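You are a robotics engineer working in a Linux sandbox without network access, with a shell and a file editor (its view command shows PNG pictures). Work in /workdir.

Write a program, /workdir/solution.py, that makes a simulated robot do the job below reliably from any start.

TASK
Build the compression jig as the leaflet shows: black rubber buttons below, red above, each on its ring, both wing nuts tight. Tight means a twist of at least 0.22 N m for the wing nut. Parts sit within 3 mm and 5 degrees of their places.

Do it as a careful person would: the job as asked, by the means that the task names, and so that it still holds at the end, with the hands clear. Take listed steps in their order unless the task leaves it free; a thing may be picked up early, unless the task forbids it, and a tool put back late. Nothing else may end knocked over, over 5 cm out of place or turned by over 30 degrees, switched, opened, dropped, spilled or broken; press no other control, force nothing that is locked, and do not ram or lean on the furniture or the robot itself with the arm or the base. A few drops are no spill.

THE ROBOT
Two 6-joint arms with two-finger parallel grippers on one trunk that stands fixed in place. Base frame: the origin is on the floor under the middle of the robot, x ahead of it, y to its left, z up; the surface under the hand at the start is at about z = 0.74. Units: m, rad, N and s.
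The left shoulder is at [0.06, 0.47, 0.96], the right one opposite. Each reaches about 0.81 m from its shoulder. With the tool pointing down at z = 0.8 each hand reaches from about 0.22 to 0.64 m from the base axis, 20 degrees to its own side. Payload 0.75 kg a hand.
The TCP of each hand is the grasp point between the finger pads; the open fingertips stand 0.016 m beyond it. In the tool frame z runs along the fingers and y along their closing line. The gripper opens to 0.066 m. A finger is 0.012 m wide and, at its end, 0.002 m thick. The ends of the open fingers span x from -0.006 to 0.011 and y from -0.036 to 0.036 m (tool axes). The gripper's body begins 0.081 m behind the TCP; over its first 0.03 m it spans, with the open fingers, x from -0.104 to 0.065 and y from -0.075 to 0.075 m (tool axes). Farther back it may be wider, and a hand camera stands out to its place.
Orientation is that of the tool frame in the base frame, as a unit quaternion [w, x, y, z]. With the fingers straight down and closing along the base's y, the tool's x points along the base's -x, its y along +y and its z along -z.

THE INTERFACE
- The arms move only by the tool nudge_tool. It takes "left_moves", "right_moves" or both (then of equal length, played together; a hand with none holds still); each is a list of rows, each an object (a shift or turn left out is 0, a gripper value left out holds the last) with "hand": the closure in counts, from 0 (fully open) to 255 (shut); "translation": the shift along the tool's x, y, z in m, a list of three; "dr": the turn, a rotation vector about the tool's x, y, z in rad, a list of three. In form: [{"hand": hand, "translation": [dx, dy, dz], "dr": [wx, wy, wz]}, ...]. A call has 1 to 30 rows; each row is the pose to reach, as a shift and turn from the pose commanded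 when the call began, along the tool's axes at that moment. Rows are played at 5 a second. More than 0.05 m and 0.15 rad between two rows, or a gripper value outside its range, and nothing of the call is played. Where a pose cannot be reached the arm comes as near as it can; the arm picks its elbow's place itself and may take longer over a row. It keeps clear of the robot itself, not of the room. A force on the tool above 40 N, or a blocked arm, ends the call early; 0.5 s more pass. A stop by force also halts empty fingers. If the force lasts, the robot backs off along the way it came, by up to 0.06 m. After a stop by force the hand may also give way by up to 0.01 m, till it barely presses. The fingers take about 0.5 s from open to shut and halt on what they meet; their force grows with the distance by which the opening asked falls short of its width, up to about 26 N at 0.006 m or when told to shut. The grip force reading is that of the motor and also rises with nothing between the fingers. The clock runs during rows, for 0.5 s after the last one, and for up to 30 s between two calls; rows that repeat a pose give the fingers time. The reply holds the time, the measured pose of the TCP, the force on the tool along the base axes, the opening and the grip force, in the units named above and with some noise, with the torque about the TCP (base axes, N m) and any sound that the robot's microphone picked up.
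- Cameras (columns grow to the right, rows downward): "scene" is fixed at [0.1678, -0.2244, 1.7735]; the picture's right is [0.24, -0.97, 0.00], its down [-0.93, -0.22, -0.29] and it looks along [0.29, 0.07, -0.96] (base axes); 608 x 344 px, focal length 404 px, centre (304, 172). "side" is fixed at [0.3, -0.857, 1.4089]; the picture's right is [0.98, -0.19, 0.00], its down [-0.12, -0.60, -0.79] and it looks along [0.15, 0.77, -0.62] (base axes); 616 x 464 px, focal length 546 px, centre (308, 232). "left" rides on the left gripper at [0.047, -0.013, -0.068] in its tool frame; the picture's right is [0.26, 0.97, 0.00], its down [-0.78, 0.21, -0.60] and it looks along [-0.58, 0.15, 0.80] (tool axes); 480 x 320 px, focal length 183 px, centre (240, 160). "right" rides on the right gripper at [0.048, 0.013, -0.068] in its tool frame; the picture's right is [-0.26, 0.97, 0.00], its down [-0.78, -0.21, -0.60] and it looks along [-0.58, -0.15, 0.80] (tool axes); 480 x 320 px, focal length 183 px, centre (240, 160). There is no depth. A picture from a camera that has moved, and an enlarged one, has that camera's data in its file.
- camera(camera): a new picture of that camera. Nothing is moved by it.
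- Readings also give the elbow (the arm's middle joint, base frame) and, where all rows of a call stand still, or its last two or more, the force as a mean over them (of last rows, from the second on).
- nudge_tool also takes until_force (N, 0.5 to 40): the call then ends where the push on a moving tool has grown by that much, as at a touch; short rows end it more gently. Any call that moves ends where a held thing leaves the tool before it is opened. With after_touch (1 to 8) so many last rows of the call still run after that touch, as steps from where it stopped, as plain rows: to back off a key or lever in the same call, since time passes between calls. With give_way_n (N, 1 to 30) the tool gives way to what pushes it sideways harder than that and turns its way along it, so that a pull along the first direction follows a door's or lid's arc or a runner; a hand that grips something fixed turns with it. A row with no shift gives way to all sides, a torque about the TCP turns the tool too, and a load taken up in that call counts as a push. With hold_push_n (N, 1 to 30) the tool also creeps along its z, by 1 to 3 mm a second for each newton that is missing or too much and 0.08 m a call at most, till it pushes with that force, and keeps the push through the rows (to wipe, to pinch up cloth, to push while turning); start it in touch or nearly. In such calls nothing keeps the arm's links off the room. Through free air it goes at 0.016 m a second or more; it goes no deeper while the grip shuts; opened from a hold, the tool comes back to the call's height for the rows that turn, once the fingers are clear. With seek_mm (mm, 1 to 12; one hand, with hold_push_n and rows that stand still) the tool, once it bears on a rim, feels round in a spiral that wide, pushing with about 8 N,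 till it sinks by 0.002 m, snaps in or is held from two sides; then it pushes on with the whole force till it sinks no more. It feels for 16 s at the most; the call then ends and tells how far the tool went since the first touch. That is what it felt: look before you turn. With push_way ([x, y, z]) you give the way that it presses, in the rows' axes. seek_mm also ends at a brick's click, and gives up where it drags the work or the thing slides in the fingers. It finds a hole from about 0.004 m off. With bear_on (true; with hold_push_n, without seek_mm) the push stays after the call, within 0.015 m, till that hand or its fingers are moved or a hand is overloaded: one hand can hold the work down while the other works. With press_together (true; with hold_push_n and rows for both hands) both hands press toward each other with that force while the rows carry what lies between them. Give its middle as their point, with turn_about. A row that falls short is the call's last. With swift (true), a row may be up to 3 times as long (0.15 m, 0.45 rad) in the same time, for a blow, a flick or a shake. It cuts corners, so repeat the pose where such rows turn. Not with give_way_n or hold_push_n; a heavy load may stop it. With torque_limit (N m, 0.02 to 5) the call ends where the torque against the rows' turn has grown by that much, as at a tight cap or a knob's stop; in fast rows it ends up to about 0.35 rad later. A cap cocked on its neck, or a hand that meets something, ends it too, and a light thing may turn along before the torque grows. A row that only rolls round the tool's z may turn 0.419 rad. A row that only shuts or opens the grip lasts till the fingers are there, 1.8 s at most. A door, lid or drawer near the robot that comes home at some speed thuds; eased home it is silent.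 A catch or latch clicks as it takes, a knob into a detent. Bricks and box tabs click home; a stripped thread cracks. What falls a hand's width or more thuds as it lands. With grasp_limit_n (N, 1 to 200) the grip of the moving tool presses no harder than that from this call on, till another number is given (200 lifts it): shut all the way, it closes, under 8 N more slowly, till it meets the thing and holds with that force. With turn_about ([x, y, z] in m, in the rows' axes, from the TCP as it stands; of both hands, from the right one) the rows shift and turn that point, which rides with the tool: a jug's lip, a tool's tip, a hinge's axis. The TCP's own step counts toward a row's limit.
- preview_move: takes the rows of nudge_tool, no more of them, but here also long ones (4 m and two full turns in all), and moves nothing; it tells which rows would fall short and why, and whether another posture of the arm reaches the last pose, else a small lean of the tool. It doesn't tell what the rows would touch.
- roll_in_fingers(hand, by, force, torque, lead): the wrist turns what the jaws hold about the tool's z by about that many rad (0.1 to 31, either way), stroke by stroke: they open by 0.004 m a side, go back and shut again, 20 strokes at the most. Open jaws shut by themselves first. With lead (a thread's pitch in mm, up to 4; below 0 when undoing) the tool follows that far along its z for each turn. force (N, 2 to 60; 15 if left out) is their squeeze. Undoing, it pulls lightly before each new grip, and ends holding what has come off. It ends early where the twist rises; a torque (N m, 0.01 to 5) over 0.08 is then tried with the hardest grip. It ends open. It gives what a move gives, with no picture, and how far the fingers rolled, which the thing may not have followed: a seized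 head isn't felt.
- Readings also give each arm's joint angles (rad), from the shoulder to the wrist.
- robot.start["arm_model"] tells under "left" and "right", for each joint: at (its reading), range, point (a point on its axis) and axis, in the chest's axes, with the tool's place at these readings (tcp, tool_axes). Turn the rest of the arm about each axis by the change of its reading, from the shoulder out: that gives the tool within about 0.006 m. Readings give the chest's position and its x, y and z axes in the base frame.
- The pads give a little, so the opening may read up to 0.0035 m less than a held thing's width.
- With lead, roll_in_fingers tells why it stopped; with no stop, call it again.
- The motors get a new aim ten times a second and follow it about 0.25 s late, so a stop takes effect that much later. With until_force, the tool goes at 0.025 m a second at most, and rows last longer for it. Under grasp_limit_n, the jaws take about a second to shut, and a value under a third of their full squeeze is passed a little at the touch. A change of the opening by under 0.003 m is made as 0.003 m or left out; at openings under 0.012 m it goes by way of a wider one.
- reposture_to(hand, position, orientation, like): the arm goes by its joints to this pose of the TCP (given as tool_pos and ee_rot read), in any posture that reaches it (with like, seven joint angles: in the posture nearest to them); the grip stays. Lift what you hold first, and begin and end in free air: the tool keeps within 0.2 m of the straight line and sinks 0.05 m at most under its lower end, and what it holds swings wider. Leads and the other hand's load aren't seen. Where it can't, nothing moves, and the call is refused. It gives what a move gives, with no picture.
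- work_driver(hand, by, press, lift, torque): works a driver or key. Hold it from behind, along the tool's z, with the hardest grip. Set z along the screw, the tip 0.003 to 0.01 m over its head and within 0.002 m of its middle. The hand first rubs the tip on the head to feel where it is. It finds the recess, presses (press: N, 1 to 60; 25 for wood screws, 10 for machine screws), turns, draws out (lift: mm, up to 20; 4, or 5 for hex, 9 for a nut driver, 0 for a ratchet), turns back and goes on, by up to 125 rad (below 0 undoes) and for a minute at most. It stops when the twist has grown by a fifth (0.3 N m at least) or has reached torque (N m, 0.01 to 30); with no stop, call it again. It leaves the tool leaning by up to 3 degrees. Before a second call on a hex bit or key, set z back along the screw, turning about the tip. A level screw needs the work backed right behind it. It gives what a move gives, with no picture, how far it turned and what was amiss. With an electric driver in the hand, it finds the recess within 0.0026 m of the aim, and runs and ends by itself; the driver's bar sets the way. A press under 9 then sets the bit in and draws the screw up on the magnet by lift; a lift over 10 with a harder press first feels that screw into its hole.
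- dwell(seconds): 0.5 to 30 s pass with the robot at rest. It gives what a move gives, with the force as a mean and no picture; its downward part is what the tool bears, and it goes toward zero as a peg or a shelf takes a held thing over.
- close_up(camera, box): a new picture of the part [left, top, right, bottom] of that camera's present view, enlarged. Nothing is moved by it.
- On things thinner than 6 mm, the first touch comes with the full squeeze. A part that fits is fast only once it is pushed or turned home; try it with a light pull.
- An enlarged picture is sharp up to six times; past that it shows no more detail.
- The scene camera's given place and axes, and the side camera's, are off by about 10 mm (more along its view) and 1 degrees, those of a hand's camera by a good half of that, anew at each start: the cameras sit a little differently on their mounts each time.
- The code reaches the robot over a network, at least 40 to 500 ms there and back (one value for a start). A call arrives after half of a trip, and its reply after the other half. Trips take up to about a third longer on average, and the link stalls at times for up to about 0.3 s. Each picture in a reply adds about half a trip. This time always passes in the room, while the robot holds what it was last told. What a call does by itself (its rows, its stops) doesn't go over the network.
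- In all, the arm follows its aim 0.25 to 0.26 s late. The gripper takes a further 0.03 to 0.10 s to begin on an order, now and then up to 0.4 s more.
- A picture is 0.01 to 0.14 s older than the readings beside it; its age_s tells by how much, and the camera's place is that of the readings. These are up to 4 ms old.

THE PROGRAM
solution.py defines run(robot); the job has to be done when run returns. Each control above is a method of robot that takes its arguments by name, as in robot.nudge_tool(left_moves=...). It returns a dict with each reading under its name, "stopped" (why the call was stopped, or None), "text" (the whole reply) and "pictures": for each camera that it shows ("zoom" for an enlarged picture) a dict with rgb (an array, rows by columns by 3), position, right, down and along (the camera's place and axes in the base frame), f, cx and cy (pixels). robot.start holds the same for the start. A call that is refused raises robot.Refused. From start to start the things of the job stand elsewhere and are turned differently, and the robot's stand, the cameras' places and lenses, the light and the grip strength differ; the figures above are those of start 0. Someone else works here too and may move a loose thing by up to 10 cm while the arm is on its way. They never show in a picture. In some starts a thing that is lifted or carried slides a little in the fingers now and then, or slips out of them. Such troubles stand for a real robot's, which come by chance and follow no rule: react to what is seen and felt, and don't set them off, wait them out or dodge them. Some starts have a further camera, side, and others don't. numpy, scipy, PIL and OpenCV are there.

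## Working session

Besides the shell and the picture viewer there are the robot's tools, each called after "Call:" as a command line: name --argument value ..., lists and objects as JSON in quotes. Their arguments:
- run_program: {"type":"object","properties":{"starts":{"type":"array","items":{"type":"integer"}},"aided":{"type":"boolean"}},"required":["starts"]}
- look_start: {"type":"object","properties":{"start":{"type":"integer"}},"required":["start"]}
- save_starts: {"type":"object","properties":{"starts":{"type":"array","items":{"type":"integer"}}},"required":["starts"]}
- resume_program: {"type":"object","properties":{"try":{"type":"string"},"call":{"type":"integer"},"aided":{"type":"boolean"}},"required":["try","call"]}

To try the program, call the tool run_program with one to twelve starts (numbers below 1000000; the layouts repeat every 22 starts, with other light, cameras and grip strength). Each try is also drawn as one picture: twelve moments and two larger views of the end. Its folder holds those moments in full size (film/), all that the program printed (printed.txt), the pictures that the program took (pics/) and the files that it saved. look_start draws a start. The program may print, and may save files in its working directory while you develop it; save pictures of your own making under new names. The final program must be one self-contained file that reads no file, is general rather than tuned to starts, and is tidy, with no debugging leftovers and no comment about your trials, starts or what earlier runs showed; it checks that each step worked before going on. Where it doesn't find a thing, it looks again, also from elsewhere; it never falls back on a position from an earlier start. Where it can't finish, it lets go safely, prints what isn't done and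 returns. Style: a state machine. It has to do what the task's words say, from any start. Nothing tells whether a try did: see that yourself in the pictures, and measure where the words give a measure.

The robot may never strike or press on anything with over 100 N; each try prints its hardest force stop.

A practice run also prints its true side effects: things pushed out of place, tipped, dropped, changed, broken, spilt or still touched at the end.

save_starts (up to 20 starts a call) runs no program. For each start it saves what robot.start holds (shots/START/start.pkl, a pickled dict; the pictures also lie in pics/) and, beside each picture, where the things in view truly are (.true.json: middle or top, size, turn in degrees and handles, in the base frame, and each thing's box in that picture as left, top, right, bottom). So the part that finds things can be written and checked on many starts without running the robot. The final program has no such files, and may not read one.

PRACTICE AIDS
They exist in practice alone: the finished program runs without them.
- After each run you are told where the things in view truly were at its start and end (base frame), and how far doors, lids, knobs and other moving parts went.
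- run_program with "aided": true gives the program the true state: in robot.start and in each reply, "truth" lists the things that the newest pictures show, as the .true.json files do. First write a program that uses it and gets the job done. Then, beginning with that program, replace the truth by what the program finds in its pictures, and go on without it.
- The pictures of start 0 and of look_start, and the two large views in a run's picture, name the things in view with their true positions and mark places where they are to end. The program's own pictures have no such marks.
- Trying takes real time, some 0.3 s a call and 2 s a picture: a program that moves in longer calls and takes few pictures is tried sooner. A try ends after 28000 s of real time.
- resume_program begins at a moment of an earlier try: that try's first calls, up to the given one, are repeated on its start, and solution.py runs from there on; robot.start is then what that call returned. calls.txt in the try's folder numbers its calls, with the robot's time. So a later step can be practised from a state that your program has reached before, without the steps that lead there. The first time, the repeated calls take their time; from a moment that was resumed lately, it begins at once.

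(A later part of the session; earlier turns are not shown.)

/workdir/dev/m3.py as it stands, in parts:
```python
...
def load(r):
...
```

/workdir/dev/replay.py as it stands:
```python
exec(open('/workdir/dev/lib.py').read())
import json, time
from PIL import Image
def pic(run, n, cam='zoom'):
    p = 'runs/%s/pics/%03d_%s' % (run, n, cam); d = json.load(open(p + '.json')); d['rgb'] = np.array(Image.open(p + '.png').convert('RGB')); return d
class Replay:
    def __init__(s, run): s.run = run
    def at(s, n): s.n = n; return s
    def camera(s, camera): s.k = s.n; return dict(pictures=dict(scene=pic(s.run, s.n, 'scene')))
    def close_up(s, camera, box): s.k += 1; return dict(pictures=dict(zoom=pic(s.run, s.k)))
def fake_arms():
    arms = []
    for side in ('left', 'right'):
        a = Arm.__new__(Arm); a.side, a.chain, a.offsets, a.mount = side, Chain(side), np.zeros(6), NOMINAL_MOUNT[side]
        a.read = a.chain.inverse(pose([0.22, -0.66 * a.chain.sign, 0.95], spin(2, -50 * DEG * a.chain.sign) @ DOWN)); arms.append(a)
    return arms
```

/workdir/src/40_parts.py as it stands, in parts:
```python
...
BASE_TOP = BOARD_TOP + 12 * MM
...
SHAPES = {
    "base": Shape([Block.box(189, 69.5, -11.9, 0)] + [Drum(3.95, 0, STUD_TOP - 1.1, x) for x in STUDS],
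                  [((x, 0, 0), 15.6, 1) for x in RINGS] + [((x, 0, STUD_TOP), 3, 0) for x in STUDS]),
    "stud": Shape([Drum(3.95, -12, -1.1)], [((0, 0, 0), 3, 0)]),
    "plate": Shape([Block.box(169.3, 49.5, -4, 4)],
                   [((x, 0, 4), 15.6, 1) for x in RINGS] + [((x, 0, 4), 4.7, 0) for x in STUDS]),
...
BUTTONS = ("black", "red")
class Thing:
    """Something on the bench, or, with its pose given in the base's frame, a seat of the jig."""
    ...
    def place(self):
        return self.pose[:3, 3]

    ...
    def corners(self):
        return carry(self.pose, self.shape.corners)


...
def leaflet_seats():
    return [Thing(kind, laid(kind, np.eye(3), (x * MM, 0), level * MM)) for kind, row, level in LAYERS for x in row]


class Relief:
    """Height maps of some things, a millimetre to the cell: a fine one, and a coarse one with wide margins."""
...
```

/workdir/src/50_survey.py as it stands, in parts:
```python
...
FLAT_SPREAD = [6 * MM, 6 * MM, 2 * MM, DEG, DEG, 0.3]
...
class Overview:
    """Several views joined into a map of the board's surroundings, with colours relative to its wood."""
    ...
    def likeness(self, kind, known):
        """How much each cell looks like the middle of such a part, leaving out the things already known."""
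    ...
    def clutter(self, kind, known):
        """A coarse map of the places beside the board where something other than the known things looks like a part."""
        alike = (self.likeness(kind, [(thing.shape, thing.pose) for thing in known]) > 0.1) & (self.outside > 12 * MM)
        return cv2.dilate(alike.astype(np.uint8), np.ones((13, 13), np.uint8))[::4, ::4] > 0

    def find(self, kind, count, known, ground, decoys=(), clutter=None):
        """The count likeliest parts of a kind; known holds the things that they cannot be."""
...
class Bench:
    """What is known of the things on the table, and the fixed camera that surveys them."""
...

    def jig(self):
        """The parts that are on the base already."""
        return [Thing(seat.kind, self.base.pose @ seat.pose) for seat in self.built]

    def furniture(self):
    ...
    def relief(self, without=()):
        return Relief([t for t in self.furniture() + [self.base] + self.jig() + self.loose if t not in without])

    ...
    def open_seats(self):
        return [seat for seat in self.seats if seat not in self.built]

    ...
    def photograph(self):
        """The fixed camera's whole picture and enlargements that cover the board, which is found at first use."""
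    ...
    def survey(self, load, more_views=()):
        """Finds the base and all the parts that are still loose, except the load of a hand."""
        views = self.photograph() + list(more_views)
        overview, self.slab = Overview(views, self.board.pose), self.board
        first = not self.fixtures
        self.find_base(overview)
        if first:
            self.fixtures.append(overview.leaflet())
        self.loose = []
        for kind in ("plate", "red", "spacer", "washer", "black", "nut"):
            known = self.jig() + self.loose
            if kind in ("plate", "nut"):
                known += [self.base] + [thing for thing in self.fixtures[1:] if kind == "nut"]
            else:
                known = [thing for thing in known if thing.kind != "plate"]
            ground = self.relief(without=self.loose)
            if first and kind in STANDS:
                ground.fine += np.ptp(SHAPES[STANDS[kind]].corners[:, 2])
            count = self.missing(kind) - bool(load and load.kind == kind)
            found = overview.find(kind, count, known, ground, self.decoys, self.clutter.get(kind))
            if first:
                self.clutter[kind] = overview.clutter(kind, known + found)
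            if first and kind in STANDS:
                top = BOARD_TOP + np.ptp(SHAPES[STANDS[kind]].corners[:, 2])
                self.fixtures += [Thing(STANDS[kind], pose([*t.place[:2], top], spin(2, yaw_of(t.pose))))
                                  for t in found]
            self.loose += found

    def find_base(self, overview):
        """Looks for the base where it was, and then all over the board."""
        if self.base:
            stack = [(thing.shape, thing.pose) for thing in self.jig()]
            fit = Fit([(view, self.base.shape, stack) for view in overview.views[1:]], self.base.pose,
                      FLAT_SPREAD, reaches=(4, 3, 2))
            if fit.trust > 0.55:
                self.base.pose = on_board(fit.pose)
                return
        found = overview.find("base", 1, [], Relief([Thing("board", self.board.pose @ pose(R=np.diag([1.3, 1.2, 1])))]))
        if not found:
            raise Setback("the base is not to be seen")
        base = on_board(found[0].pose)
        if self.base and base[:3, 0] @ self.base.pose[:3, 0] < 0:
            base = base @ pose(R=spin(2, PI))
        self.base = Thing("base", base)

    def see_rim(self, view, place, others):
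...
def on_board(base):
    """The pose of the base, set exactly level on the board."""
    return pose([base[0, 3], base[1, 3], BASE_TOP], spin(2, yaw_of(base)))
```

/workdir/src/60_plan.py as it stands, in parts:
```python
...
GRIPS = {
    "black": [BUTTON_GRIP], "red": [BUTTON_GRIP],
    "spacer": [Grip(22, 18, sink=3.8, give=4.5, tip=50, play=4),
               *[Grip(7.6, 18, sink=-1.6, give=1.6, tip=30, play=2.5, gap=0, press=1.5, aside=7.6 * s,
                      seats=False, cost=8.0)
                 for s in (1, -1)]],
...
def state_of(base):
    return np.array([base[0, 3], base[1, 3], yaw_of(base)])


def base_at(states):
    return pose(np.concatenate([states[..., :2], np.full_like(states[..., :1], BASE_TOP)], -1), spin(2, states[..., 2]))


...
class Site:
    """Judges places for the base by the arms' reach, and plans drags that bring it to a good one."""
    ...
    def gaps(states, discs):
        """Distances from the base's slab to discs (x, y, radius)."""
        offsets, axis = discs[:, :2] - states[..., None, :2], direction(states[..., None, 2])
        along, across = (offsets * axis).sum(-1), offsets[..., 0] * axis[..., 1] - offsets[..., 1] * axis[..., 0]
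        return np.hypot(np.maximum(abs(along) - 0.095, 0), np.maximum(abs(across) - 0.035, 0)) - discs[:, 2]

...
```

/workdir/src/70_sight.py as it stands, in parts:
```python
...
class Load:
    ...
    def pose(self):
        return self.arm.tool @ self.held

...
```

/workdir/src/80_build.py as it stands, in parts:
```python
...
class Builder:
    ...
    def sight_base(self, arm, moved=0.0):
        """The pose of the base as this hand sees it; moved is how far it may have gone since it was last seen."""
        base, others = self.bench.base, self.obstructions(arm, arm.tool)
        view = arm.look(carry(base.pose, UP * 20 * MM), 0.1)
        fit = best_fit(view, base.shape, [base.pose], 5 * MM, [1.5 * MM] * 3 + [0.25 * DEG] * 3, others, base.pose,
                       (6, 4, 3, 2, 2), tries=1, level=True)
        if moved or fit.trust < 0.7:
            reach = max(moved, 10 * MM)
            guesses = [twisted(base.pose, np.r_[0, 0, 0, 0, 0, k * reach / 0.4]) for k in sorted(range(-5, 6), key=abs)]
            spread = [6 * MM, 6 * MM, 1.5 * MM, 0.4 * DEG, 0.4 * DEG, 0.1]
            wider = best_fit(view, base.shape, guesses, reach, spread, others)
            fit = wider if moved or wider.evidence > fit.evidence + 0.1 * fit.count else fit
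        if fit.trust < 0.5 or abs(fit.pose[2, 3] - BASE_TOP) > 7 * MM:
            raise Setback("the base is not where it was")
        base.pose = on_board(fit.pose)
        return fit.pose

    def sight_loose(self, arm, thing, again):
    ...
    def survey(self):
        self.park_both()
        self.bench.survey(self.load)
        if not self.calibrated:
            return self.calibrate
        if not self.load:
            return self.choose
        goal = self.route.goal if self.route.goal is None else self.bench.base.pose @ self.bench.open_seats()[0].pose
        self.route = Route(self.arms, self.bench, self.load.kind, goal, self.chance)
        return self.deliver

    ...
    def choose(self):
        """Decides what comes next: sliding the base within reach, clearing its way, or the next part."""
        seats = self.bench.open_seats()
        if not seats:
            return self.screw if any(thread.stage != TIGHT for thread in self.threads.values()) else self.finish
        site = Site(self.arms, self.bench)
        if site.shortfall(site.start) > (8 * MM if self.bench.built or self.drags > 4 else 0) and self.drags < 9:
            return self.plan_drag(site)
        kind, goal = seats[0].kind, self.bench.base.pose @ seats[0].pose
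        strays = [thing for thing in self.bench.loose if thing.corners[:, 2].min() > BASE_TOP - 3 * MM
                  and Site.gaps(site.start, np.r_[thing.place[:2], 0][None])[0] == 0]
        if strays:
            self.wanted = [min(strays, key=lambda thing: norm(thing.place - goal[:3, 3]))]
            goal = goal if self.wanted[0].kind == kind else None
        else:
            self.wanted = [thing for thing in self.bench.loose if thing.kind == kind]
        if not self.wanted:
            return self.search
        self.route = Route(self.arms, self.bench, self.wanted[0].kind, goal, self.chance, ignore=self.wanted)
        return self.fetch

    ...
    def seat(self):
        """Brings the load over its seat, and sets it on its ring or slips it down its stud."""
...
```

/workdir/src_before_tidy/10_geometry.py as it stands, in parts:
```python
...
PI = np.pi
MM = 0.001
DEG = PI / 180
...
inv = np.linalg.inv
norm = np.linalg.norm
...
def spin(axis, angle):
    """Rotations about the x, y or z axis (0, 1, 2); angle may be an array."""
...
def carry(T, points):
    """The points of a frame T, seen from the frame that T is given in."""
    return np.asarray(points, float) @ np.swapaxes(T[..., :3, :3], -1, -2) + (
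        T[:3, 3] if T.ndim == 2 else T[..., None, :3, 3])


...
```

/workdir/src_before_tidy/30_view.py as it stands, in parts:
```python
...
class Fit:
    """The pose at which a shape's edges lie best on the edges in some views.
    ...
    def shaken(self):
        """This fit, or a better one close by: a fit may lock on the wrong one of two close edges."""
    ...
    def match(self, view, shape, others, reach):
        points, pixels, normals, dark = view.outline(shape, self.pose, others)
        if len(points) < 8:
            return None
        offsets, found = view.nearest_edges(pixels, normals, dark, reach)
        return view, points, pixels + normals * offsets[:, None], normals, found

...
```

View /workdir/pics/m.png

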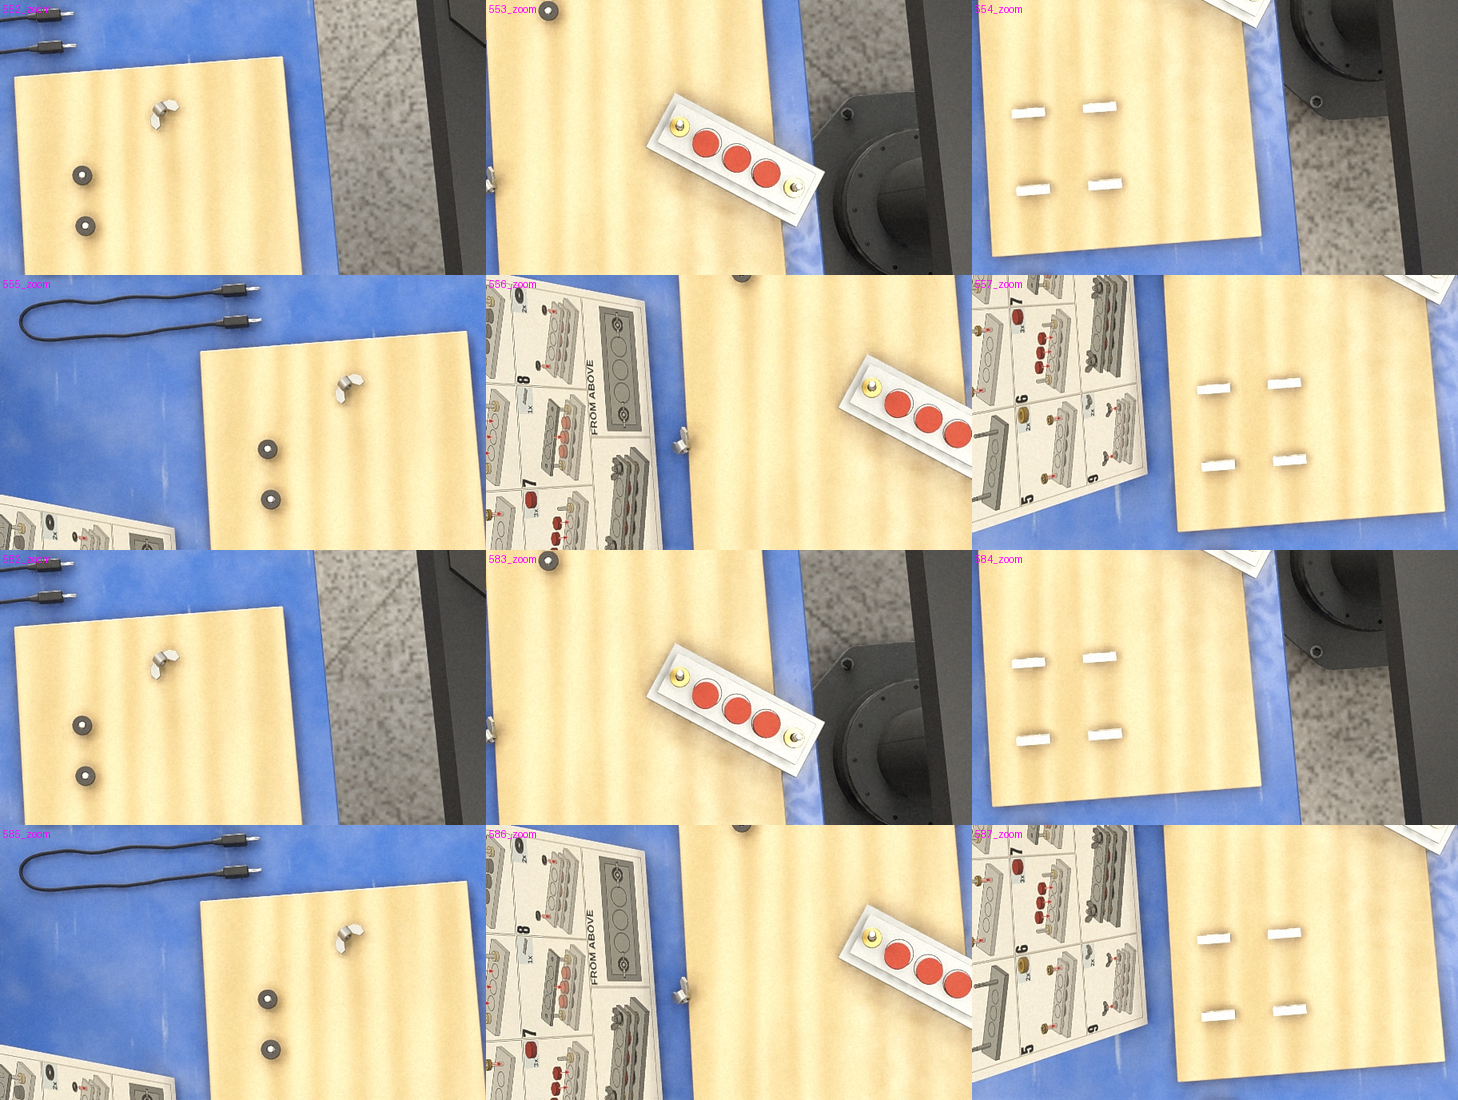

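```bash
cd /workdir && python - <<'E'
p='src/50_survey.py'; s=open(p).read()
s=s.replace('''        self.find_base(overview)
        if first:
''','''        base = self.find_base(overview)
        self.base = Thing("base", on_board(base))
        self.built = [seat for seat in self.built if not self.has_strayed(seat, base, views[1:])]
        if first:
''')
s=s.replace('''        """Looks for the base where it was, and then all over the board."""
''','''        """The pose of the base, which is looked for where it was, and then all over the board."""
''')
s=s.replace('''                self.base.pose = on_board(fit.pose)
                return
''','''                return fit.pose
''')
s=s.replace('''        base = on_board(found[0].pose)
        if self.base and base[:3, 0] @ self.base.pose[:3, 0] < 0:
            base = base @ pose(R=spin(2, PI))
        self.base = Thing("base", base)
''','''        reversed_ends = self.base is not None and found[0].pose[:3, 0] @ self.base.pose[:3, 0] < 0
        return found[0].pose @ pose(R=spin(2, PI * reversed_ends))

    def has_strayed(self, seat, base, views):
        """Whether this seat's part is an uncovered button that is no longer on its ring."""
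        if seat.kind not in BUTTONS or seat.kind != self.built[-1].kind:
            return False
        others = [(other.shape, base @ other.pose) for other in self.built if other is not seat]
        fit = Fit([(view, seat.shape, others + [(SHAPES["base"], base)]) for view in views], base @ seat.pose,
                  [4 * MM, 4 * MM, 0.3 * MM, DEG, DEG, 0.2], reaches=(4, 3, 2, 2))
        self.dbg.append((round(fit.trust, 2), ((carry(inv(base), fit.pose[:3, 3]) - seat.place)[:2] * 1e3).round(1).tolist()))
        return fit.trust < 0.5 or norm(carry(inv(base), fit.pose[:3, 3]) - seat.place) > 2.2 * MM
''')
open(p,'w').write(s)
E
grep -n "base.pose = \|bench.base = \|\.base = " src/*.py | head -20
cat > /tmp/r3.py <<'E'
exec(open('/workdir/dev/replay.py').read())
import re
ORDER = [s.kind for s in leaflet_seats()]
for d in sorted(glob.glob('runs/0[23][0-9]_start*')):
    run = os.path.basename(d)
    if not os.path.exists(d + '/trace.txt') or not os.path.exists(d + '/pics/009_scene.png'): continue
    scenes = sorted(int(os.path.basename(f).split('_')[0]) for f in glob.glob(d + '/pics/*_scene.png'))
    scenes = [n for n in scenes if n and all(os.path.exists(d + '/pics/%03d_zoom.png' % (n + k)) for k in range(1, 7))]
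    events, last, pos, snap = [], None, 0, None
    for l in open(d + '/trace.txt'):
        m = re.match(r'\s*\d+ #(\d+) CHOOSE', l)
        if m: snap = int(m.group(1))
        if re.match(r'\s*\d+ #\d+ +survey \d+', l): events.append(snap)
    if len(events) != len(scenes): continue
    b = None
    for n, snap in list(zip(scenes, events))[1:]:
        f = d + '/snap%04d.pkl' % (snap or 0)
        if not os.path.exists(f): continue
        import io
        class U(pickle.Unpickler):
            def persistent_load(s, p): return SHAPES[p[1]] if p[0] == 'shape' else GRIPS[p[1]][p[2]] if p[0] == 'grip' else globals()[p[1]]
        try: B = U(open(f, 'rb')).load()
        except Exception as e: continue
        b = B.bench
        if not b.built or b.built[-1].kind not in BUTTONS: continue
        b.robot = Replay(run).at(n); b.dbg = []; b.slab = b.board
        views = b.photograph(); ov = Overview(views, b.board.pose); base = b.find_base(ov)
        r = [b.has_strayed(s, base, views[1:]) for s in b.built]
        print(run, n, b.built[-1].kind, sum(r), b.dbg, flush=True)
E
timeout 560 python /tmp/r3.py
```

```text
src/50_survey.py:208:        self.camera = self.board = self.slab = self.base = None
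src/50_survey.py:266:        self.base = Thing("base", on_board(base))
src/80_build.py:165:        base.pose = on_board(fit.pose)
src/80_build.py:216:        self.bench.base.pose = on_board(base)
src/80_build.py:323:        base.pose = base_at(dragged(state, end, (arm.tool - start)[:2, 3], Site.TRAILS[0]))
021_start0 383 black 0 [(0.75, [-0.2, -1.2]), (0.89, [-0.8, 0.3]), (0.86, [0.4, 0.9])]
021_start1 252 black 0 [(0.82, [1.8, 0.0])]
021_start1 619 red 0 [(0.81, [0.4, 1.2]), (0.86, [1.0, -1.2])]
021_start1 631 red 0 [(0.78, [0.3, 1.1]), (0.87, [0.8, -1.4])]
021_start4 326 black 0 [(0.88, [-1.2, 1.1]), (0.88, [0.1, 0.1])]
021_start4 356 black 0 [(0.89, [-1.2, 1.1]), (0.88, [0.2, 0.0])]
021_start4 481 black 0 [(0.87, [-1.1, 1.1]), (0.87, [0.2, -0.1]), (0.89, [-0.9, -0.3])]
025_start10 463 red 0 [(0.88, [-0.7, 1.0]), (0.91, [-0.5, 1.7])]
025_start10 475 red 0 [(0.89, [-0.6, 1.1]), (0.9, [-0.4, 1.8])]
025_start10 504 red 0 [(0.88, [-0.6, 1.1]), (0.89, [-0.4, 1.9])]
025_start10 525 red 0 [(0.9, [-0.6, 1.2]), (0.9, [-0.4, 1.9])]
025_start10 537 red 0 [(0.88, [-0.6, 1.1]), (0.9, [-0.4, 1.9])]
025_start10 549 red 0 [(0.9, [-0.6, 1.2]), (0.91, [-0.3, 1.9])]
025_start10 561 red 0 [(0.89, [-0.6, 1.1]), (0.9, [-0.4, 1.9])]
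025_start10 573 red 0 [(0.9, [-0.6, 1.2]), (0.89, [-0.4, 1.9])]
025_start10 585 red 0 [(0.9, [-0.6, 1.1]), (0.89, [-0.3, 1.9])]
025_start5 192 black 0 [(0.83, [-0.9, 0.6])]
025_start6 229 black 0 [(0.9, [0.3, 1.3]), (0.87, [0.8, -0.7])]
025_start8 479 red 1 [(0.84, [0.9, -0.2]), (0.72, [1.1, 0.6]), (0.87, [-1.5, 1.7])]
027_start12 303 black 0 [(0.86, [-0.1, 0.2]), (0.89, [-0.2, 0.3])]
027_start12 560 red 0 [(0.85, [-0.1, 1.0]), (0.89, [-0.2, 1.2]), (0.89, [0.7, -0.7])]
027_start12 629 red 0 [(0.86, [0.2, 1.0]), (0.9, [0.4, 1.3]), (0.9, [1.1, -0.8])]
027_start16 668 red 0 [(0.83, [-0.4, 0.1]), (0.85, [-1.1, 0.2]), (0.87, [0.9, 0.3])]
027_start9 258 black 0 [(0.91, [0.6, -0.1]), (0.86, [-0.7, 0.8])]
028_start23 424 red 0 [(0.83, [1.7, 0.6])]
```

```bash
cd /workdir && cat > /tmp/r4.py <<'E'
exec(open('/workdir/dev/replay.py').read())
R = Replay('032_start125'); b = Bench(R.at(9)); b.dbg = []; b.survey(None)
class L: kind = 'plate'
b.base.pose = base_at(np.array([.382, -.064, 147 * DEG]))
for n in (551, 581):
    b.built = b.seats[:11]; b.dbg = []; R.at(n); b.survey(L)
    print(state_of(b.base.pose), b.dbg, len(b.built), [(t.kind, (carry(inv(b.base.pose), t.place) * 1e3).round(1).tolist()) for t in b.loose])
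E
python /tmp/r4.py
```

```text
[ 0.38 -0.06  2.56] [(0.33, [1.5, -1.4]), (0.36, [3.1, -0.1]), (0.17, [0.8, 0.9])] 8 [('red', [-24.9, -4.0, 26.5]), ('red', [48.6, -2.3, 26.5]), ('red', [13.0, -2.7, 26.5]), ('washer', [-287.0, 100.0, -2.0]), ('washer', [-254.6, 49.3, -2.1]), ('nut', [-241.0, 210.9, -4.5]), ('nut', [-221.4, -154.1, -7.8])]
[ 0.38 -0.06  2.56] [(0.25, [2.0, -0.2]), (0.4, [3.8, 0.5]), (0.19, [5.1, 0.2])] 8 [('red', [-24.3, -5.4, 26.5]), ('red', [14.4, -3.7, 26.4]), ('red', [48.7, -2.3, 26.5]), ('washer', [-287.1, 99.8, -2.0]), ('washer', [-254.7, 49.2, -2.1]), ('nut', [-241.3, 210.8, -4.5]), ('nut', [-219.7, -149.7, -4.2])]
```

```bash
cd /workdir && cat > /tmp/r4.py <<'E'
exec(open('/workdir/dev/replay.py').read())
R = Replay('032_start125'); b = Bench(R.at(9)); b.dbg = []; b.survey(None)
class L: kind = 'plate'
for dx in (0, 6, 12, 18):
  for n in (551, 581):
    b.base.pose = base_at(np.array([.382, -.064, 147 * DEG])) @ pose([dx * MM, 0, 0])
    b.built = b.seats[:11]; b.dbg = []; R.at(n); views = b.photograph()
    stack = [(thing.shape, thing.pose) for thing in b.jig()]
    fit = Fit([(view, b.base.shape, stack) for view in views[1:]], b.base.pose, FLAT_SPREAD, reaches=(4, 3, 2))
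    r = [b.has_strayed(s, fit.pose, views[1:]) for s in b.built]
    print(dx, n, round(fit.trust, 2), state_of(fit.pose) * [1e3, 1e3, 57.3], b.dbg)
ov = Overview(views, b.board.pose)
f = ov.find("base", 1, [], Relief([Thing("board", b.board.pose @ pose(R=np.diag([1.3, 1.2, 1])))])); print(state_of(f[0].pose) * [1e3, 1e3, 57.3])
E
python /tmp/r4.py; sed -i 's/print(run, n, b.built/print(run, n, round(Fit([(v, b.base.shape, [(t.shape, t.pose) for t in b.jig()]) for v in views[1:]], b.base.pose, FLAT_SPREAD, reaches=(4, 3, 2)).trust, 2), b.built/; s/if not b.built or b.built\[-1\].kind not in BUTTONS: continue/if not b.built: continue/; s/b.dbg, flush/len(b.built), flush/' /tmp/r3.py; timeout 500 python /tmp/r3.py | awk '{print $3, $NF}' | sort | tr '\n' ';'
```

```text
0 551 0.69 [382.7  -61.77 146.62] [(0.33, [1.5, -1.4]), (0.36, [3.1, -0.1]), (0.17, [0.8, 0.9])]
0 581 0.69 [383.03 -61.67 146.59] [(0.31, [0.2, 0.4]), (0.34, [3.6, 0.1]), (0.22, [2.2, 0.4])]
6 551 0.81 [377.55 -58.52 146.57] [(0.31, [0.9, -1.5]), (0.39, [1.3, -0.3]), (0.47, [0.1, -1.1])]
6 581 0.81 [377.63 -58.26 146.44] [(0.61, [4.8, -1.7]), (0.38, [-1.2, -1.0]), (0.41, [2.4, -1.8])]
12 551 0.93 [372.96 -55.15 146.78] [(0.86, [-0.8, -3.8]), (0.83, [1.3, -2.5]), (0.84, [0.9, -2.2])]
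12 581 0.89 [372.99 -54.94 146.71] [(0.56, [-1.4, -1.2]), (0.58, [-0.0, 0.2]), (0.84, [0.9, -2.7])]
18 551 0.8 [368.39 -52.1  146.79] [(0.34, [-0.7, -1.5]), (0.67, [-4.3, -2.7]), (0.84, [-4.9, -2.8])]
18 581 0.78 [368.48 -52.12 146.76] [(0.32, [-0.5, -1.0]), (0.87, [-3.2, -4.4]), (0.84, [-4.7, -3.0])]
[372.97 -54.78 146.46]
0.08 2;0.08 2;0.16 16;0.16 2;0.3 16;0.31 2;0.42 16;0.42 16;0.48 16;0.49 16;0.5 16;0.51 16;0.52 10;0.52 7;0.53 16;0.53 16;0.53 16;0.59 7;0.61 7;0.61 7;0.64 16;0.65 16;0.71 16;0.71 16;0.73 16;0.74 15;0.74 15;0.75 15;0.75 15;0.75 15;0.75 16;0.76 15;0.77 16;0.77 7;0.79 16;0.8 16;0.81 16;0.82 5;0.83 15;0.83 15;0.83 15;0.83 15;0.83 15;0.83 15;0.83 16;0.83 16;0.83 5;0.84 16;0.85 15;0.85 16;0.85 16;0.86 13;0.86 15;0.86 16;0.86 16;0.87 13;0.87 15;0.88 16;0.88 16;0.88 4;0.88 4;0.88 7;0.88 7;0.89 11;0.89 15;0.89 16;0.89 2;0.89 2;0.89 4;0.89 4;0.89 7;0.89 7;0.89 7;0.89 7;0.89 7;0.89 7;0.89 7;0.9 10;0.9 10;0.9 11;0.9 13;0.9 15;0.9 3;0.9 6;0.9 7;0.91 12;0.91 14;0.91 14;0.91 14;0.91 14;0.91 14;0.91 14;0.91 14;0.91 14;0.91 14;0.91 15;0.91 4;0.91 8;0.92 1;0.92 1;0.92 1;0.92 1;0.92 1;0.92 1;0.92 11;0.92 13;0.92 14;0.92 14;0.92 14;0.92 14;0.92 15;0.92 15;0.92 15;0.92 16;0.92 2;0.92 7;0.92 7;0.92 7;0.92 7;0.92 7;0.92 7;0.92 7;0.92 7;0.92 7;0.92 7;0.93 1;0.93 1;0.93 1;0.93 1;0.93 1;0.93 1;0.93 1;0.93 10;0.93 10;0.93 10;0.93 10;0.93 10;0.93 10;0.93 10;0.93 14;0.93 14;0.93 14;0.93 15;0.93 15;0.93 16;0.93 16;0.93 3;0.93 7;0.93 7;0.93 7;0.93 7;0.93 7;0.93 7;0.93 7;0.93 7;0.93 7;0.93 7;0.94 1;0.94 11;0.94 14;0.94 16;0.94 7;0.94 7;0.94 8;0.94 8;0.94 8;0.94 8;0.95 1;0.95 10;0.95 15;0.95 15;0.95 15;0.95 7;0.95 9;0.96 1;0.96 1;0.96 1;0.96 1;0.96 15;0.96 15;0.96 15;0.97 1;0.97 1;0.97 1;0.97 1;0.97 1;0.97 1;0.97 16;
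```

```bash
cd /workdir && python - <<'E'
p='src/50_survey.py'; s=open(p).read()
s=s.replace('''            fit = Fit([(view, self.base.shape, stack) for view in overview.views[1:]], self.base.pose,
                      FLAT_SPREAD, reaches=(4, 3, 2))
            if fit.trust > 0.55:
''','''            sights = [(view, self.base.shape, stack) for view in overview.views[1:]]
            fit = max((Fit(sights, self.base.pose @ pose([along * MM, 0, 0]), FLAT_SPREAD, reaches=(4, 3, 2))
                       for along in range(-15, 16, 5)), key=lambda fit: fit.trust)
            if fit.trust > 0.7:
''')
s=s.replace("DEG, DEG, 0.2], reaches=(4, 3, 2, 2))","DEG, DEG, 0.2], reaches=(6, 4, 3, 2))")
s=s.replace("return fit.trust < 0.5 or norm(carry(inv(base), fit.pose[:3, 3]) - seat.place) > 2.2 * MM","return fit.trust < 0.64 or norm(carry(inv(base), fit.pose[:3, 3]) - seat.place) > 2.4 * MM")
open(p,'w').write(s)
E
cat > /tmp/r4.py <<'E'
exec(open('/workdir/dev/replay.py').read())
R = Replay('032_start125'); b = Bench(R.at(9)); b.dbg = []; b.survey(None)
class L: kind = 'plate'
b.base.pose = base_at(np.array([.382, -.064, 147 * DEG]))
for n in (551, 581):
    b.built = b.seats[:11]; b.dbg = []; R.at(n); b.survey(L)
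    print(state_of(b.base.pose), b.dbg, len(b.built), [(t.kind, (carry(inv(b.base.pose), t.place) * 1e3).round(1).tolist()) for t in b.loose])
E
python /tmp/r4.py
python - <<'E'
s=open('/tmp/r3.py').read()
i=s.index("        views = b.photograph()")
s=s[:i]+'''        views = b.photograph(); ov = Overview(views, b.board.pose); calls = []
        of = ov.find; ov.find = lambda *a, **k: (calls.append(1), of(*a, **k))[1]
        try: base = b.find_base(ov)
        except Setback: print(run, n, 'NOBASE'); continue
        r = [b.has_strayed(s, base, views[1:]) for s in b.built]
        stack = [(s.shape, base @ s.pose) for s in b.built]
        tr = Fit([(v, b.base.shape, stack) for v in views[1:]], base, FLAT_SPREAD, reaches=(2,)).trust
        d = (state_of(base) - state_of(b.base.pose)) * [1e3, 1e3, 57.3]
        if calls or tr < .8 or sum(r) or b.dbg and min(x[0] for x in b.dbg) < .8: print(run, n, len(b.built), 'global' * len(calls), round(tr, 2), d.round(), sum(r), b.dbg, flush=True)
'''
open('/tmp/r3.py','w').write(s)
E
timeout 550 python /tmp/r3.py
```

```text
[ 0.37 -0.05  2.56] [(0.89, [-1.4, -3.3]), (0.85, [0.9, -2.1]), (0.82, [0.4, -1.8])] 10 [('washer', [-299.3, 100.1, -2.0]), ('washer', [-267.0, 49.5, -2.1]), ('nut', [-253.2, 211.1, -4.5]), ('nut', [-233.9, -154.0, -7.8])]
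[ 0.37 -0.05  2.56] [(0.91, [-0.5, -4.9]), (0.88, [2.4, -3.0]), (0.84, [0.6, -1.9])] 9 [('washer', [-299.0, 100.1, -2.0]), ('washer', [-266.7, 49.5, -2.1]), ('nut', [-253.1, 211.1, -4.5]), ('nut', [-231.7, -149.4, -4.2])]
021_start0 383 5  0.82 [-0.  1.  0.] 0 [(0.71, [-0.2, -1.2]), (0.8, [-0.9, 0.3]), (0.76, [-0.0, 0.8])]Traceback (most recent call last):
  File "/tmp/r3.py", line 17, in <module>
    f = d + '/snap%04d.pkl' % (snap or 0)
        ~~^~~~~~~~~~~~~~~~~~~~~~~~~~~~~~~
numpy._core._exceptions._UFuncNoLoopError: ufunc 'add' did not contain a loop with signature matching types (dtype('float64'), dtype('<U13')) -> None
```

```bash
cd /workdir && sed -i 's/        d = (state_of(base)/        dd = (state_of(base)/; s/, d.round(), sum/, dd.round(), sum/' /tmp/r3.py && cat >> /tmp/r4.py <<'E'
R.at(551); views = b.photograph(); ov = Overview(views, b.board.pose); b.built = [s for k, s in enumerate(b.seats[:11]) if k != 8]
known = [t for t in b.jig() if t.kind != 'plate']
lk = ov.likeness('red', [(t.shape, t.pose) for t in known]); cell = np.unravel_index(lk.argmax(), lk.shape); print(lk.max(), cell, ov.outside[cell], b.clutter['red'][cell[0] // 4, cell[1] // 4])
_loc = locate
def locate(view, kind, place, *a, **k):
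    o = _loc(view, kind, place, *a, **k); print('locate', carry(inv(b.base.pose), place) * 1e3, o[0], o[1] and (o[1].trust, carry(inv(b.base.pose), o[1].pose[:3, 3]) * 1e3)); return o
print(ov.find('red', 1, known, b.relief(without=b.loose), [], b.clutter['red']))
E
python /tmp/r4.py
```

```text
[ 0.37 -0.05  2.56] [(0.89, [-1.4, -3.3]), (0.85, [0.9, -2.1]), (0.82, [0.4, -1.8])] 10 [('washer', [-299.3, 100.1, -2.0]), ('washer', [-267.0, 49.5, -2.1]), ('nut', [-253.2, 211.1, -4.5]), ('nut', [-233.9, -154.0, -7.8])]
[ 0.37 -0.05  2.56] [(0.91, [-0.5, -4.9]), (0.88, [2.4, -3.0]), (0.84, [0.6, -1.9])] 9 [('washer', [-299.0, 100.1, -2.0]), ('washer', [-266.7, 49.5, -2.1]), ('nut', [-253.1, 211.1, -4.5]), ('nut', [-231.7, -149.4, -4.2])]
0.0 (np.int64(0), np.int64(0)) 0.26999999999999996 False
[]
```

```bash
cd /workdir && python - <<'E'
p='src/50_survey.py'; s=open(p).read()
old=s[s.index('            known = self.jig() + self.loose\n'):s.index('            ground = self.relief(without=self.loose)\n            if first')]
new='''            if kind in ("plate", "nut"):
                known = self.jig() + self.loose + [self.base] + (self.fixtures[1:] if kind == "nut" else [])
            else:
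                known = self.jig(self.uncovered()) + [thing for thing in self.loose if thing.kind != "plate"]
'''
s=s.replace(old,new)
s=s.replace('''    def jig(self):
        """The parts that are on the base already."""
        return [Thing(seat.kind, self.base.pose @ seat.pose) for seat in self.built]
''','''    def jig(self, seats=None):
        """The parts that are on the base already, or those on these seats."""
        return [Thing(seat.kind, self.base.pose @ seat.pose) for seat in (self.built if seats is None else seats)]

    def uncovered(self):
        """The seats whose parts are on the base with no plate over them."""
        top = max((seat.place[2] for seat in self.built if seat.kind == "plate"), default=0)
        return [seat for seat in self.built if seat.place[2] > top]

    def strays(self):
        """The loose parts that lie on the base or on what is built."""
        return [thing for thing in self.loose if thing.corners[:, 2].min() > BASE_TOP - 3 * MM
                and Site.gaps(state_of(self.base.pose), np.r_[thing.place[:2], 0][None])[0] == 0]
''')
s=s.replace("if seat.kind not in BUTTONS or seat.kind != self.built[-1].kind:","if seat.kind not in BUTTONS or seat not in self.uncovered():")
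open(p,'w').write(s)
p='src/80_build.py'; s=open(p).read()
s=s.replace('''        strays = [thing for thing in self.bench.loose if thing.corners[:, 2].min() > BASE_TOP - 3 * MM
                  and Site.gaps(site.start, np.r_[thing.place[:2], 0][None])[0] == 0]
        if strays:
            self.wanted = [min(strays, key''','''        if self.bench.strays():
            self.wanted = [min(self.bench.strays(), key''')
s=s.replace('''        goal = self.route.goal if self.route.goal is None else self.bench.base.pose @ self.bench.open_seats()[0].pose
''','''        seat = self.bench.open_seats()[0]
        due = self.route.goal is not None and seat.kind == self.load.kind and not self.bench.strays()
        goal = self.bench.base.pose @ seat.pose if due else None
''')
open(p,'w').write(s)
E
sed -i '/^R.at(551)/,$d' /tmp/r4.py; python /tmp/r4.py; sed -n '/    def choose/,/return self.fetch/p' src/80_build.py; timeout 500 python /tmp/r3.py
```

```text
[ 0.37 -0.05  2.56] [(0.89, [-1.4, -3.3]), (0.85, [0.9, -2.1]), (0.82, [0.4, -1.8])] 10 [('red', [-37.3, -4.0, 26.5]), ('washer', [-299.3, 100.1, -2.0]), ('washer', [-267.0, 49.5, -2.1]), ('nut', [-253.2, 211.1, -4.5]), ('nut', [-233.9, -154.0, -7.8])]
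[ 0.37 -0.05  2.56] [(0.91, [-0.5, -4.9]), (0.88, [2.4, -3.0]), (0.84, [0.6, -1.9])] 9 [('red', [-36.3, -5.2, 26.5]), ('red', [2.5, -3.5, 26.4]), ('washer', [-299.0, 100.1, -2.0]), ('washer', [-266.7, 49.5, -2.1]), ('nut', [-253.1, 211.1, -4.5]), ('nut', [-231.7, -149.4, -4.2])]
    def choose(self):
        """Decides what comes next: sliding the base within reach, clearing its way, or the next part."""
        seats = self.bench.open_seats()
        if not seats:
            return self.screw if any(thread.stage != TIGHT for thread in self.threads.values()) else self.finish
        site = Site(self.arms, self.bench)
        if site.shortfall(site.start) > (8 * MM if self.bench.built or self.drags > 4 else 0) and self.drags < 9:
            return self.plan_drag(site)
        kind, goal = seats[0].kind, self.bench.base.pose @ seats[0].pose
        if self.bench.strays():
            self.wanted = [min(self.bench.strays(), key=lambda thing: norm(thing.place - goal[:3, 3]))]
            goal = goal if self.wanted[0].kind == kind else None
        else:
            self.wanted = [thing for thing in self.bench.loose if thing.kind == kind]
        if not self.wanted:
            return self.search
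        self.route = Route(self.arms, self.bench, self.wanted[0].kind, goal, self.chance, ignore=self.wanted)
        return self.fetch
021_start0 383 5  0.82 [-0.  1.  0.] 0 [(0.71, [-0.2, -1.2]), (0.8, [-0.9, 0.3]), (0.76, [-0.0, 0.8])]
021_start1 252 3  0.9 [-1.  1. -0.] 1 [(0.6, [1.5, -0.2])]
021_start1 619 10  0.9 [-2.  0. -0.] 0 [(0.73, [0.5, 1.2]), (0.87, [1.0, -1.2])]
021_start1 631 10  0.9 [0. 0. 0.] 0 [(0.67, [0.3, 1.1]), (0.86, [0.8, -1.4])]
021_start4 326 4  0.88 [-1. -0.  0.] 0 [(0.67, [-1.3, 1.2]), (0.81, [0.1, 0.1])]
021_start4 481 5  0.83 [-1. -0.  0.] 0 [(0.79, [-1.4, 1.3]), (0.74, [0.3, 0.3]), (0.81, [-0.8, -0.3])]
023_start8 416 2 global 0.92 [ -30. -139.  -29.] 0 []
023_start8 539 2 global 0.94 [ 16. -14. -19.] 0 []
023_start9 326 2 global 0.81 [-93.  30.  24.] 0 []
023_start9 338 2  0.8 [ 0.  0. -0.] 0 []
024_start4 497 2 global 0.94 [-15. -28. -22.] 0 []
025_start0 972 16 global 0.86 [-0. -7. -7.] 0 []
025_start0 1145 16  0.7 [-1.  1. -1.] 0 []
025_start1 1104 16 global 0.95 [-3.  0. -8.] 0 []
025_start1 1127 16 global 0.73 [-49.   0. -48.] 0 []
025_start10 463 10 global 0.95 [-0.  5. -1.] 0 [(0.88, [-0.7, 1.0]), (0.84, [-0.5, 1.7])]
025_start10 475 10  0.95 [ 0.  0. -0.] 0 [(0.88, [-0.7, 1.0]), (0.79, [-0.4, 1.8])]
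025_start10 504 10  0.93 [-0. -0. -0.] 0 [(0.84, [-0.7, 1.1]), (0.78, [-0.4, 1.8])]
025_start10 525 10  0.93 [0. 0. 0.] 0 [(0.87, [-0.7, 1.0]), (0.75, [-0.4, 1.8])]
025_start10 537 10  0.93 [-0. -0. -0.] 0 [(0.84, [-0.6, 1.1]), (0.77, [-0.4, 1.7])]
025_start10 561 10  0.93 [ 0. -0. -0.] 0 [(0.84, [-0.6, 1.1]), (0.76, [-0.4, 1.8])]
025_start10 573 10  0.93 [-0. -0.  0.] 0 [(0.84, [-0.6, 1.1]), (0.79, [-0.4, 1.8])]
025_start10 585 10  0.93 [ 0.  0. -0.] 0 [(0.83, [-0.6, 1.0]), (0.79, [-0.4, 1.7])]
025_start11 938 16 global 0.78 [  9. -10.  -2.] 0 []
025_start11 1047 16  0.75 [-4.  1.  0.] 0 []
025_start4 697 15  0.76 [-1. -1. -0.] 0 []
025_start4 709 15  0.75 [-0.  0. -0.] 0 []
025_start4 721 15  0.75 [ 0.  0. -0.] 0 []
025_start4 733 15  0.74 [ 0. -0.  0.] 0 []
025_start4 745 15  0.74 [-0.  0. -0.] 0 []
025_start4 757 15  0.75 [ 0. -0. -0.] 0 []
025_start5 1043 16 global 0.82 [ -4. -16. -11.] 0 []
025_start5 1958 16  0.74 [-1.  0. -1.] 0 []
025_start6 229 4  0.9 [ 0. -0.  0.] 0 [(0.88, [0.3, 1.3]), (0.71, [1.1, -0.7])]
025_start6 1031 16 global 0.9 [-4.  3. -7.] 0 []
025_start8 479 11  0.89 [1. 1. 0.] 0 [(0.85, [1.0, -0.2]), (0.69, [1.0, 0.5]), (0.88, [-1.5, 1.7])]
025_start8 1256 16 global 0.92 [ 3. -2. -4.] 0 []
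025_start8 1944 16 global 0.92 [ 6. -5. -3.] 0 []
027_start12 303 4  0.84 [-4.  1. -0.] 0 [(0.76, [0.6, 0.3]), (0.83, [0.6, 0.4])]
027_start12 560 11  0.91 [-4.  1. -0.] 0 [(0.86, [-0.0, 0.9]), (0.9, [-0.1, 1.3]), (0.73, [0.9, -0.6])]
027_start13 1122 16 global 0.68 [-1.  0. -4.] 0 []
027_start16 668 11  0.93 [-0. -1. -0.] 0 [(0.83, [-0.4, 0.1]), (0.74, [-1.1, 0.2]), (0.72, [0.7, 0.2])]
027_start16 1160 16 global 0.9 [-2. -2. -3.] 0 []
027_start16 1296 16 global 0.94 [-9.  1. -8.] 0 []
027_start7 1029 16 global 0.88 [-4. -3. -3.] 0 []
027_start7 1182 16 global 0.85 [-3. -5. -7.] 0 []
028_start23 424 9  0.94 [-1. -0. -0.] 0 [(0.78, [1.9, 0.5])]
```

```bash
cd /workdir && for f in runs/0[23][0-9]_start*/trace.txt; do awk -v f=$f '/ take /{k=$4} /^ *[0-9]+ #[0-9]+ [A-Z_]+/{st=$3} /SETBACK.*(left the tool|not in the fingers)/{print k, st}' $f; done | sort | uniq -c; ls -d runs/0[23][0-9]_start*/trace.txt | wc -l
```

```text
      9 nut FETCH
      2 nut SCREW
      8 nut SET_DOWN
      1 nut TRIAL
      1 plate FETCH
      3 spacer FETCH
      1 spacer SEAT
      2 washer FETCH
      1 washer SEAT
76
```

```bash
cd /workdir && python - <<'E'
p='src/50_survey.py'; s=open(p).read()
s=s.replace("DEG, DEG, 0.2], reaches=(6, 4, 3, 2))","DEG, DEG, 0.2], reaches=(4, 3, 2, 2)).shaken()")
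s=s.replace("fit.trust < 0.64 or","fit.trust < 0.65 or")
open(p,'w').write(s)
E
python /tmp/r4.py | cut -c1-200; timeout 500 python /tmp/r3.py | grep '\[(' ; grep -n "camera" runs/032_start125/calls.txt | head -20; sed -n 575,660p runs/032_start125/calls.txt | tr '\n' ';'
```

```text
[ 0.37 -0.05  2.56] [(0.88, [-1.4, -3.4]), (0.85, [0.9, -2.0]), (0.83, [0.5, -1.7])] 10 [('red', [-37.3, -4.0, 26.5]), ('washer', [-299.3, 100.1, -2.0]), ('washer', [-267.0, 49.5, -2.1]), ('nut', [-25
[ 0.37 -0.05  2.56] [(0.9, [-0.5, -4.9]), (0.89, [2.4, -3.0]), (0.85, [0.7, -1.8])] 9 [('red', [-36.3, -5.2, 26.5]), ('red', [2.5, -3.5, 26.4]), ('washer', [-299.0, 100.1, -2.0]), ('washer', [-266.7, 
025_start10 463 10 global 0.95 [-0.  5. -1.] 0 [(0.88, [-0.7, 1.0]), (0.91, [-0.5, 1.7])]
025_start8 479 11  0.89 [1. 1. 0.] 0 [(0.84, [0.9, -0.2]), (0.7, [1.0, 0.5]), (0.87, [-1.5, 1.7])]
1:1 0.1 s camera
2:2 0.2 s camera
7:7 11.8 s camera
132:132 223.0 s camera
503:503 762.0 s camera
532:532 821.2 s camera
669:669 1057.8 s camera
694:694 1110.0 s camera
575 899.4 s nudge_tool;576 899.5 s close_up;577 901.6 s nudge_tool;578 902.8 s nudge_tool;579 904.8 s nudge_tool;580 906.6 s nudge_tool;581 906.7 s close_up;582 906.9 s close_up;583 911.1 s nudge_tool;584 911.1 s close_up;585 913.4 s nudge_tool;586 915.0 s nudge_tool;587 916.4 s nudge_tool;588 917.1 s nudge_tool;589 919.3 s nudge_tool;590 919.4 s close_up;591 923.9 s nudge_tool;592 923.9 s close_up;593 924.2 s close_up;594 927.2 s nudge_tool;595 928.8 s nudge_tool;596 928.8 s close_up;597 930.7 s nudge_tool;598 933.1 s nudge_tool;599 936.5 s nudge_tool;600 936.5 s close_up;601 939.8 s nudge_tool;602 939.9 s close_up;603 942.3 s nudge_tool;604 943.5 s nudge_tool;605 945.5 s nudge_tool;606 947.5 s nudge_tool;607 947.6 s close_up;608 947.8 s close_up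;609 953.6 s nudge_tool;610 953.6 s close_up;611 956.5 s nudge_tool;612 957.9 s nudge_tool;613 960.1 s nudge_tool;614 961.4 s nudge_tool;615 962.1 s nudge_tool;616 964.3 s nudge_tool;617 964.4 s close_up;618 971.1 s nudge_tool;619 973.9 s nudge_tool;620 974.0 s close_up;621 976.2 s nudge_tool;622 978.2 s nudge_tool;623 979.4 s nudge_tool;624 981.4 s nudge_tool;625 984.5 s nudge_tool;626 984.5 s close_up;627 987.3 s nudge_tool;628 988.7 s nudge_tool;629 990.8 s nudge_tool;630 992.2 s nudge_tool;631 993.5 s nudge_tool;632 994.4 s nudge_tool;633 996.7 s nudge_tool;634 996.7 s close_up;635 1000.8 s nudge_tool;636 1000.9 s close_up;637 1001.1 s close_up;638 1003.6 s nudge_tool;639 1005.1 s nudge_tool;640 1005.2 s close_up;641 1006.9 s nudge_tool;642 1009.3 s nudge_tool;643 1010.9 s nudge_tool;644 1011.0 s close_up;645 1012.9 s nudge_tool;646 1014.3 s nudge_tool;647 1015.7 s nudge_tool;648 1017.9 s nudge_tool;649 1017.9 s close_up;650 1020.1 s nudge_tool;651 1021.3 s nudge_tool;652 1023.3 s nudge_tool;653 1025.2 s nudge_tool;654 1025.3 s close_up;655 1025.9 s close_up;656 1030.4 s nudge_tool;657 1030.5 s close_up;658 1034.4 s nudge_tool;659 1034.5 s close_up;660 1038.5 s nudge_tool;
```

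```bash
cd /workdir && sed -n 655,712p runs/032_start125/calls.txt | tr '\n' ';'; for r in 041 042 043; do ls -d runs/${r}_*; head -c 300 runs/${r}_*/printed.txt; done; python - <<'E'
import json,glob,os
for n in range(536,600):
    for f in glob.glob('/workdir/runs/032_start125/pics/%03d_*.json'%n):
        d=json.load(open(f)); print(n,d['position'],d['along'],d['f'])
E
```

```text
655 1025.9 s close_up;656 1030.4 s nudge_tool;657 1030.5 s close_up;658 1034.4 s nudge_tool;659 1034.5 s close_up;660 1038.5 s nudge_tool;661 1039.9 s nudge_tool;662 1042.2 s nudge_tool;663 1043.6 s nudge_tool;664 1045.8 s nudge_tool;665 1046.5 s nudge_tool;666 1048.1 s nudge_tool;667 1051.1 s nudge_tool;668 1057.7 s nudge_tool;669 1057.8 s camera;670 1057.9 s close_up;671 1058.0 s close_up;672 1058.0 s close_up;673 1058.2 s close_up;674 1058.2 s close_up;675 1058.3 s close_up;676 1078.0 s nudge_tool;677 1078.0 s close_up;678 1081.6 s nudge_tool;679 1081.7 s close_up;680 1085.1 s nudge_tool;681 1086.5 s nudge_tool;682 1087.8 s nudge_tool;683 1089.2 s nudge_tool;684 1091.0 s nudge_tool;685 1092.6 s nudge_tool;686 1094.1 s nudge_tool;687 1095.5 s nudge_tool;688 1097.0 s nudge_tool;689 1097.8 s nudge_tool;690 1099.4 s nudge_tool;691 1102.4 s nudge_tool;692 1109.0 s nudge_tool;693 1109.9 s nudge_tool;694 1110.0 s camera;695 1110.1 s close_up;696 1110.2 s close_up;697 1110.3 s close_up;698 1110.4 s close_up;699 1110.5 s close_up;700 1110.6 s close_up;701 1130.3 s nudge_tool;702 1130.4 s close_up;703 1134.1 s nudge_tool;704 1134.2 s close_up;705 1137.7 s nudge_tool;706 1139.9 s nudge_tool;707 1141.3 s nudge_tool;708 1142.6 s nudge_tool;709 1143.8 s nudge_tool;710 1144.6 s nudge_tool;711 1146.8 s nudge_tool;712 1146.8 s close_up;runs/041_start131
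screw 31 [('comp', 118.0), ('wing', -38.0), ('wing', 10.0), ('comp', -90.0)]
screw 33 [('comp', 118.0), ('wing', -38.0), ('wing', -41.0), ('comp', -90.0)]
1765 end 2 b+0[0.4,-1.4] b+1[-0.4,-7.6] b-1[1.5,-0.9] r+0[-0.1,-2.2] r+1[0.2,-2.2] r-1[0.6,-0.5] yaw[118.0,0.0]
runs/042_start131
undo 1 -108:-0.18 -108:-0.12 -108:-0.10 -107:-0.22 -106:-0.26 -101:-0.25 -96:-0.34 -90:-0.35 -84:-0.32 -78:-0.29 -72:-0.28 -65:-0.20
  undone to 118.0 21.0
  undone to 118.0 -151.0
  undone to 118.0 29.0
  undone to 118.0 -150.0
undo -1 -128:-0.12 -123:-0.15 -117:-0.21 -111:-0.09 -105:-0.12 -99:-0.2runs/043_start125
Traceback (most recent call last):
  File "536 [0.3966, -0.1178, 0.9419] [-0.1571, -0.036, -0.987] 183.0
537 [0.3966, -0.1177, 0.9417] [-0.1572, -0.0357, -0.9869] 223.5
551 [0.4509, 0.0056, 1.7492] [-0.0087, -0.0938, -0.9956] 414.9
552 [0.4509, 0.0056, 1.7492] [-0.0087, -0.0938, -0.9956] 1064.3
553 [0.4509, 0.0056, 1.7492] [-0.0087, -0.0938, -0.9956] 1073.0
554 [0.4509, 0.0056, 1.7492] [-0.0087, -0.0938, -0.9956] 991.1
555 [0.4509, 0.0056, 1.7492] [-0.0087, -0.0938, -0.9956] 1057.1
556 [0.4509, 0.0056, 1.7492] [-0.0087, -0.0938, -0.9956] 1064.3
557 [0.4509, 0.0056, 1.7492] [-0.0087, -0.0938, -0.9956] 984.2
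560 [0.3951, -0.1184, 0.9457] [-0.1572, -0.0325, -0.9871] 183.0
561 [0.3951, -0.1184, 0.9457] [-0.1572, -0.0325, -0.9871] 229.7
581 [0.4509, 0.0056, 1.7492] [-0.0087, -0.0938, -0.9956] 414.9
582 [0.4509, 0.0056, 1.7492] [-0.0087, -0.0938, -0.9956] 1064.3
583 [0.4509, 0.0056, 1.7492] [-0.0087, -0.0938, -0.9956] 1073.0
584 [0.4509, 0.0056, 1.7492] [-0.0087, -0.0938, -0.9956] 991.1
585 [0.4509, 0.0056, 1.7492] [-0.0087, -0.0938, -0.9956] 1057.1
586 [0.4509, 0.0056, 1.7492] [-0.0087, -0.0938, -0.9956] 1064.3
587 [0.4509, 0.0056, 1.7492] [-0.0087, -0.0938, -0.9956] 984.2
590 [0.428, -0.0086, 0.9707] [-0.2372, 0.0168, -0.9713] 183.0
591 [0.428, -0.0086, 0.9707] [-0.2371, 0.0169, -0.9713] 298.8
594 [0.401, -0.0532, 0.9276] [-0.2394, -0.0126, -0.9709] 183.0
596 [0.4011, -0.055, 0.9136] [-0.2427, -0.0134, -0.97] 183.0
598 [0.401, -0.0557, 0.8956] [-0.2353, -0.0133, -0.9718] 183.0
```

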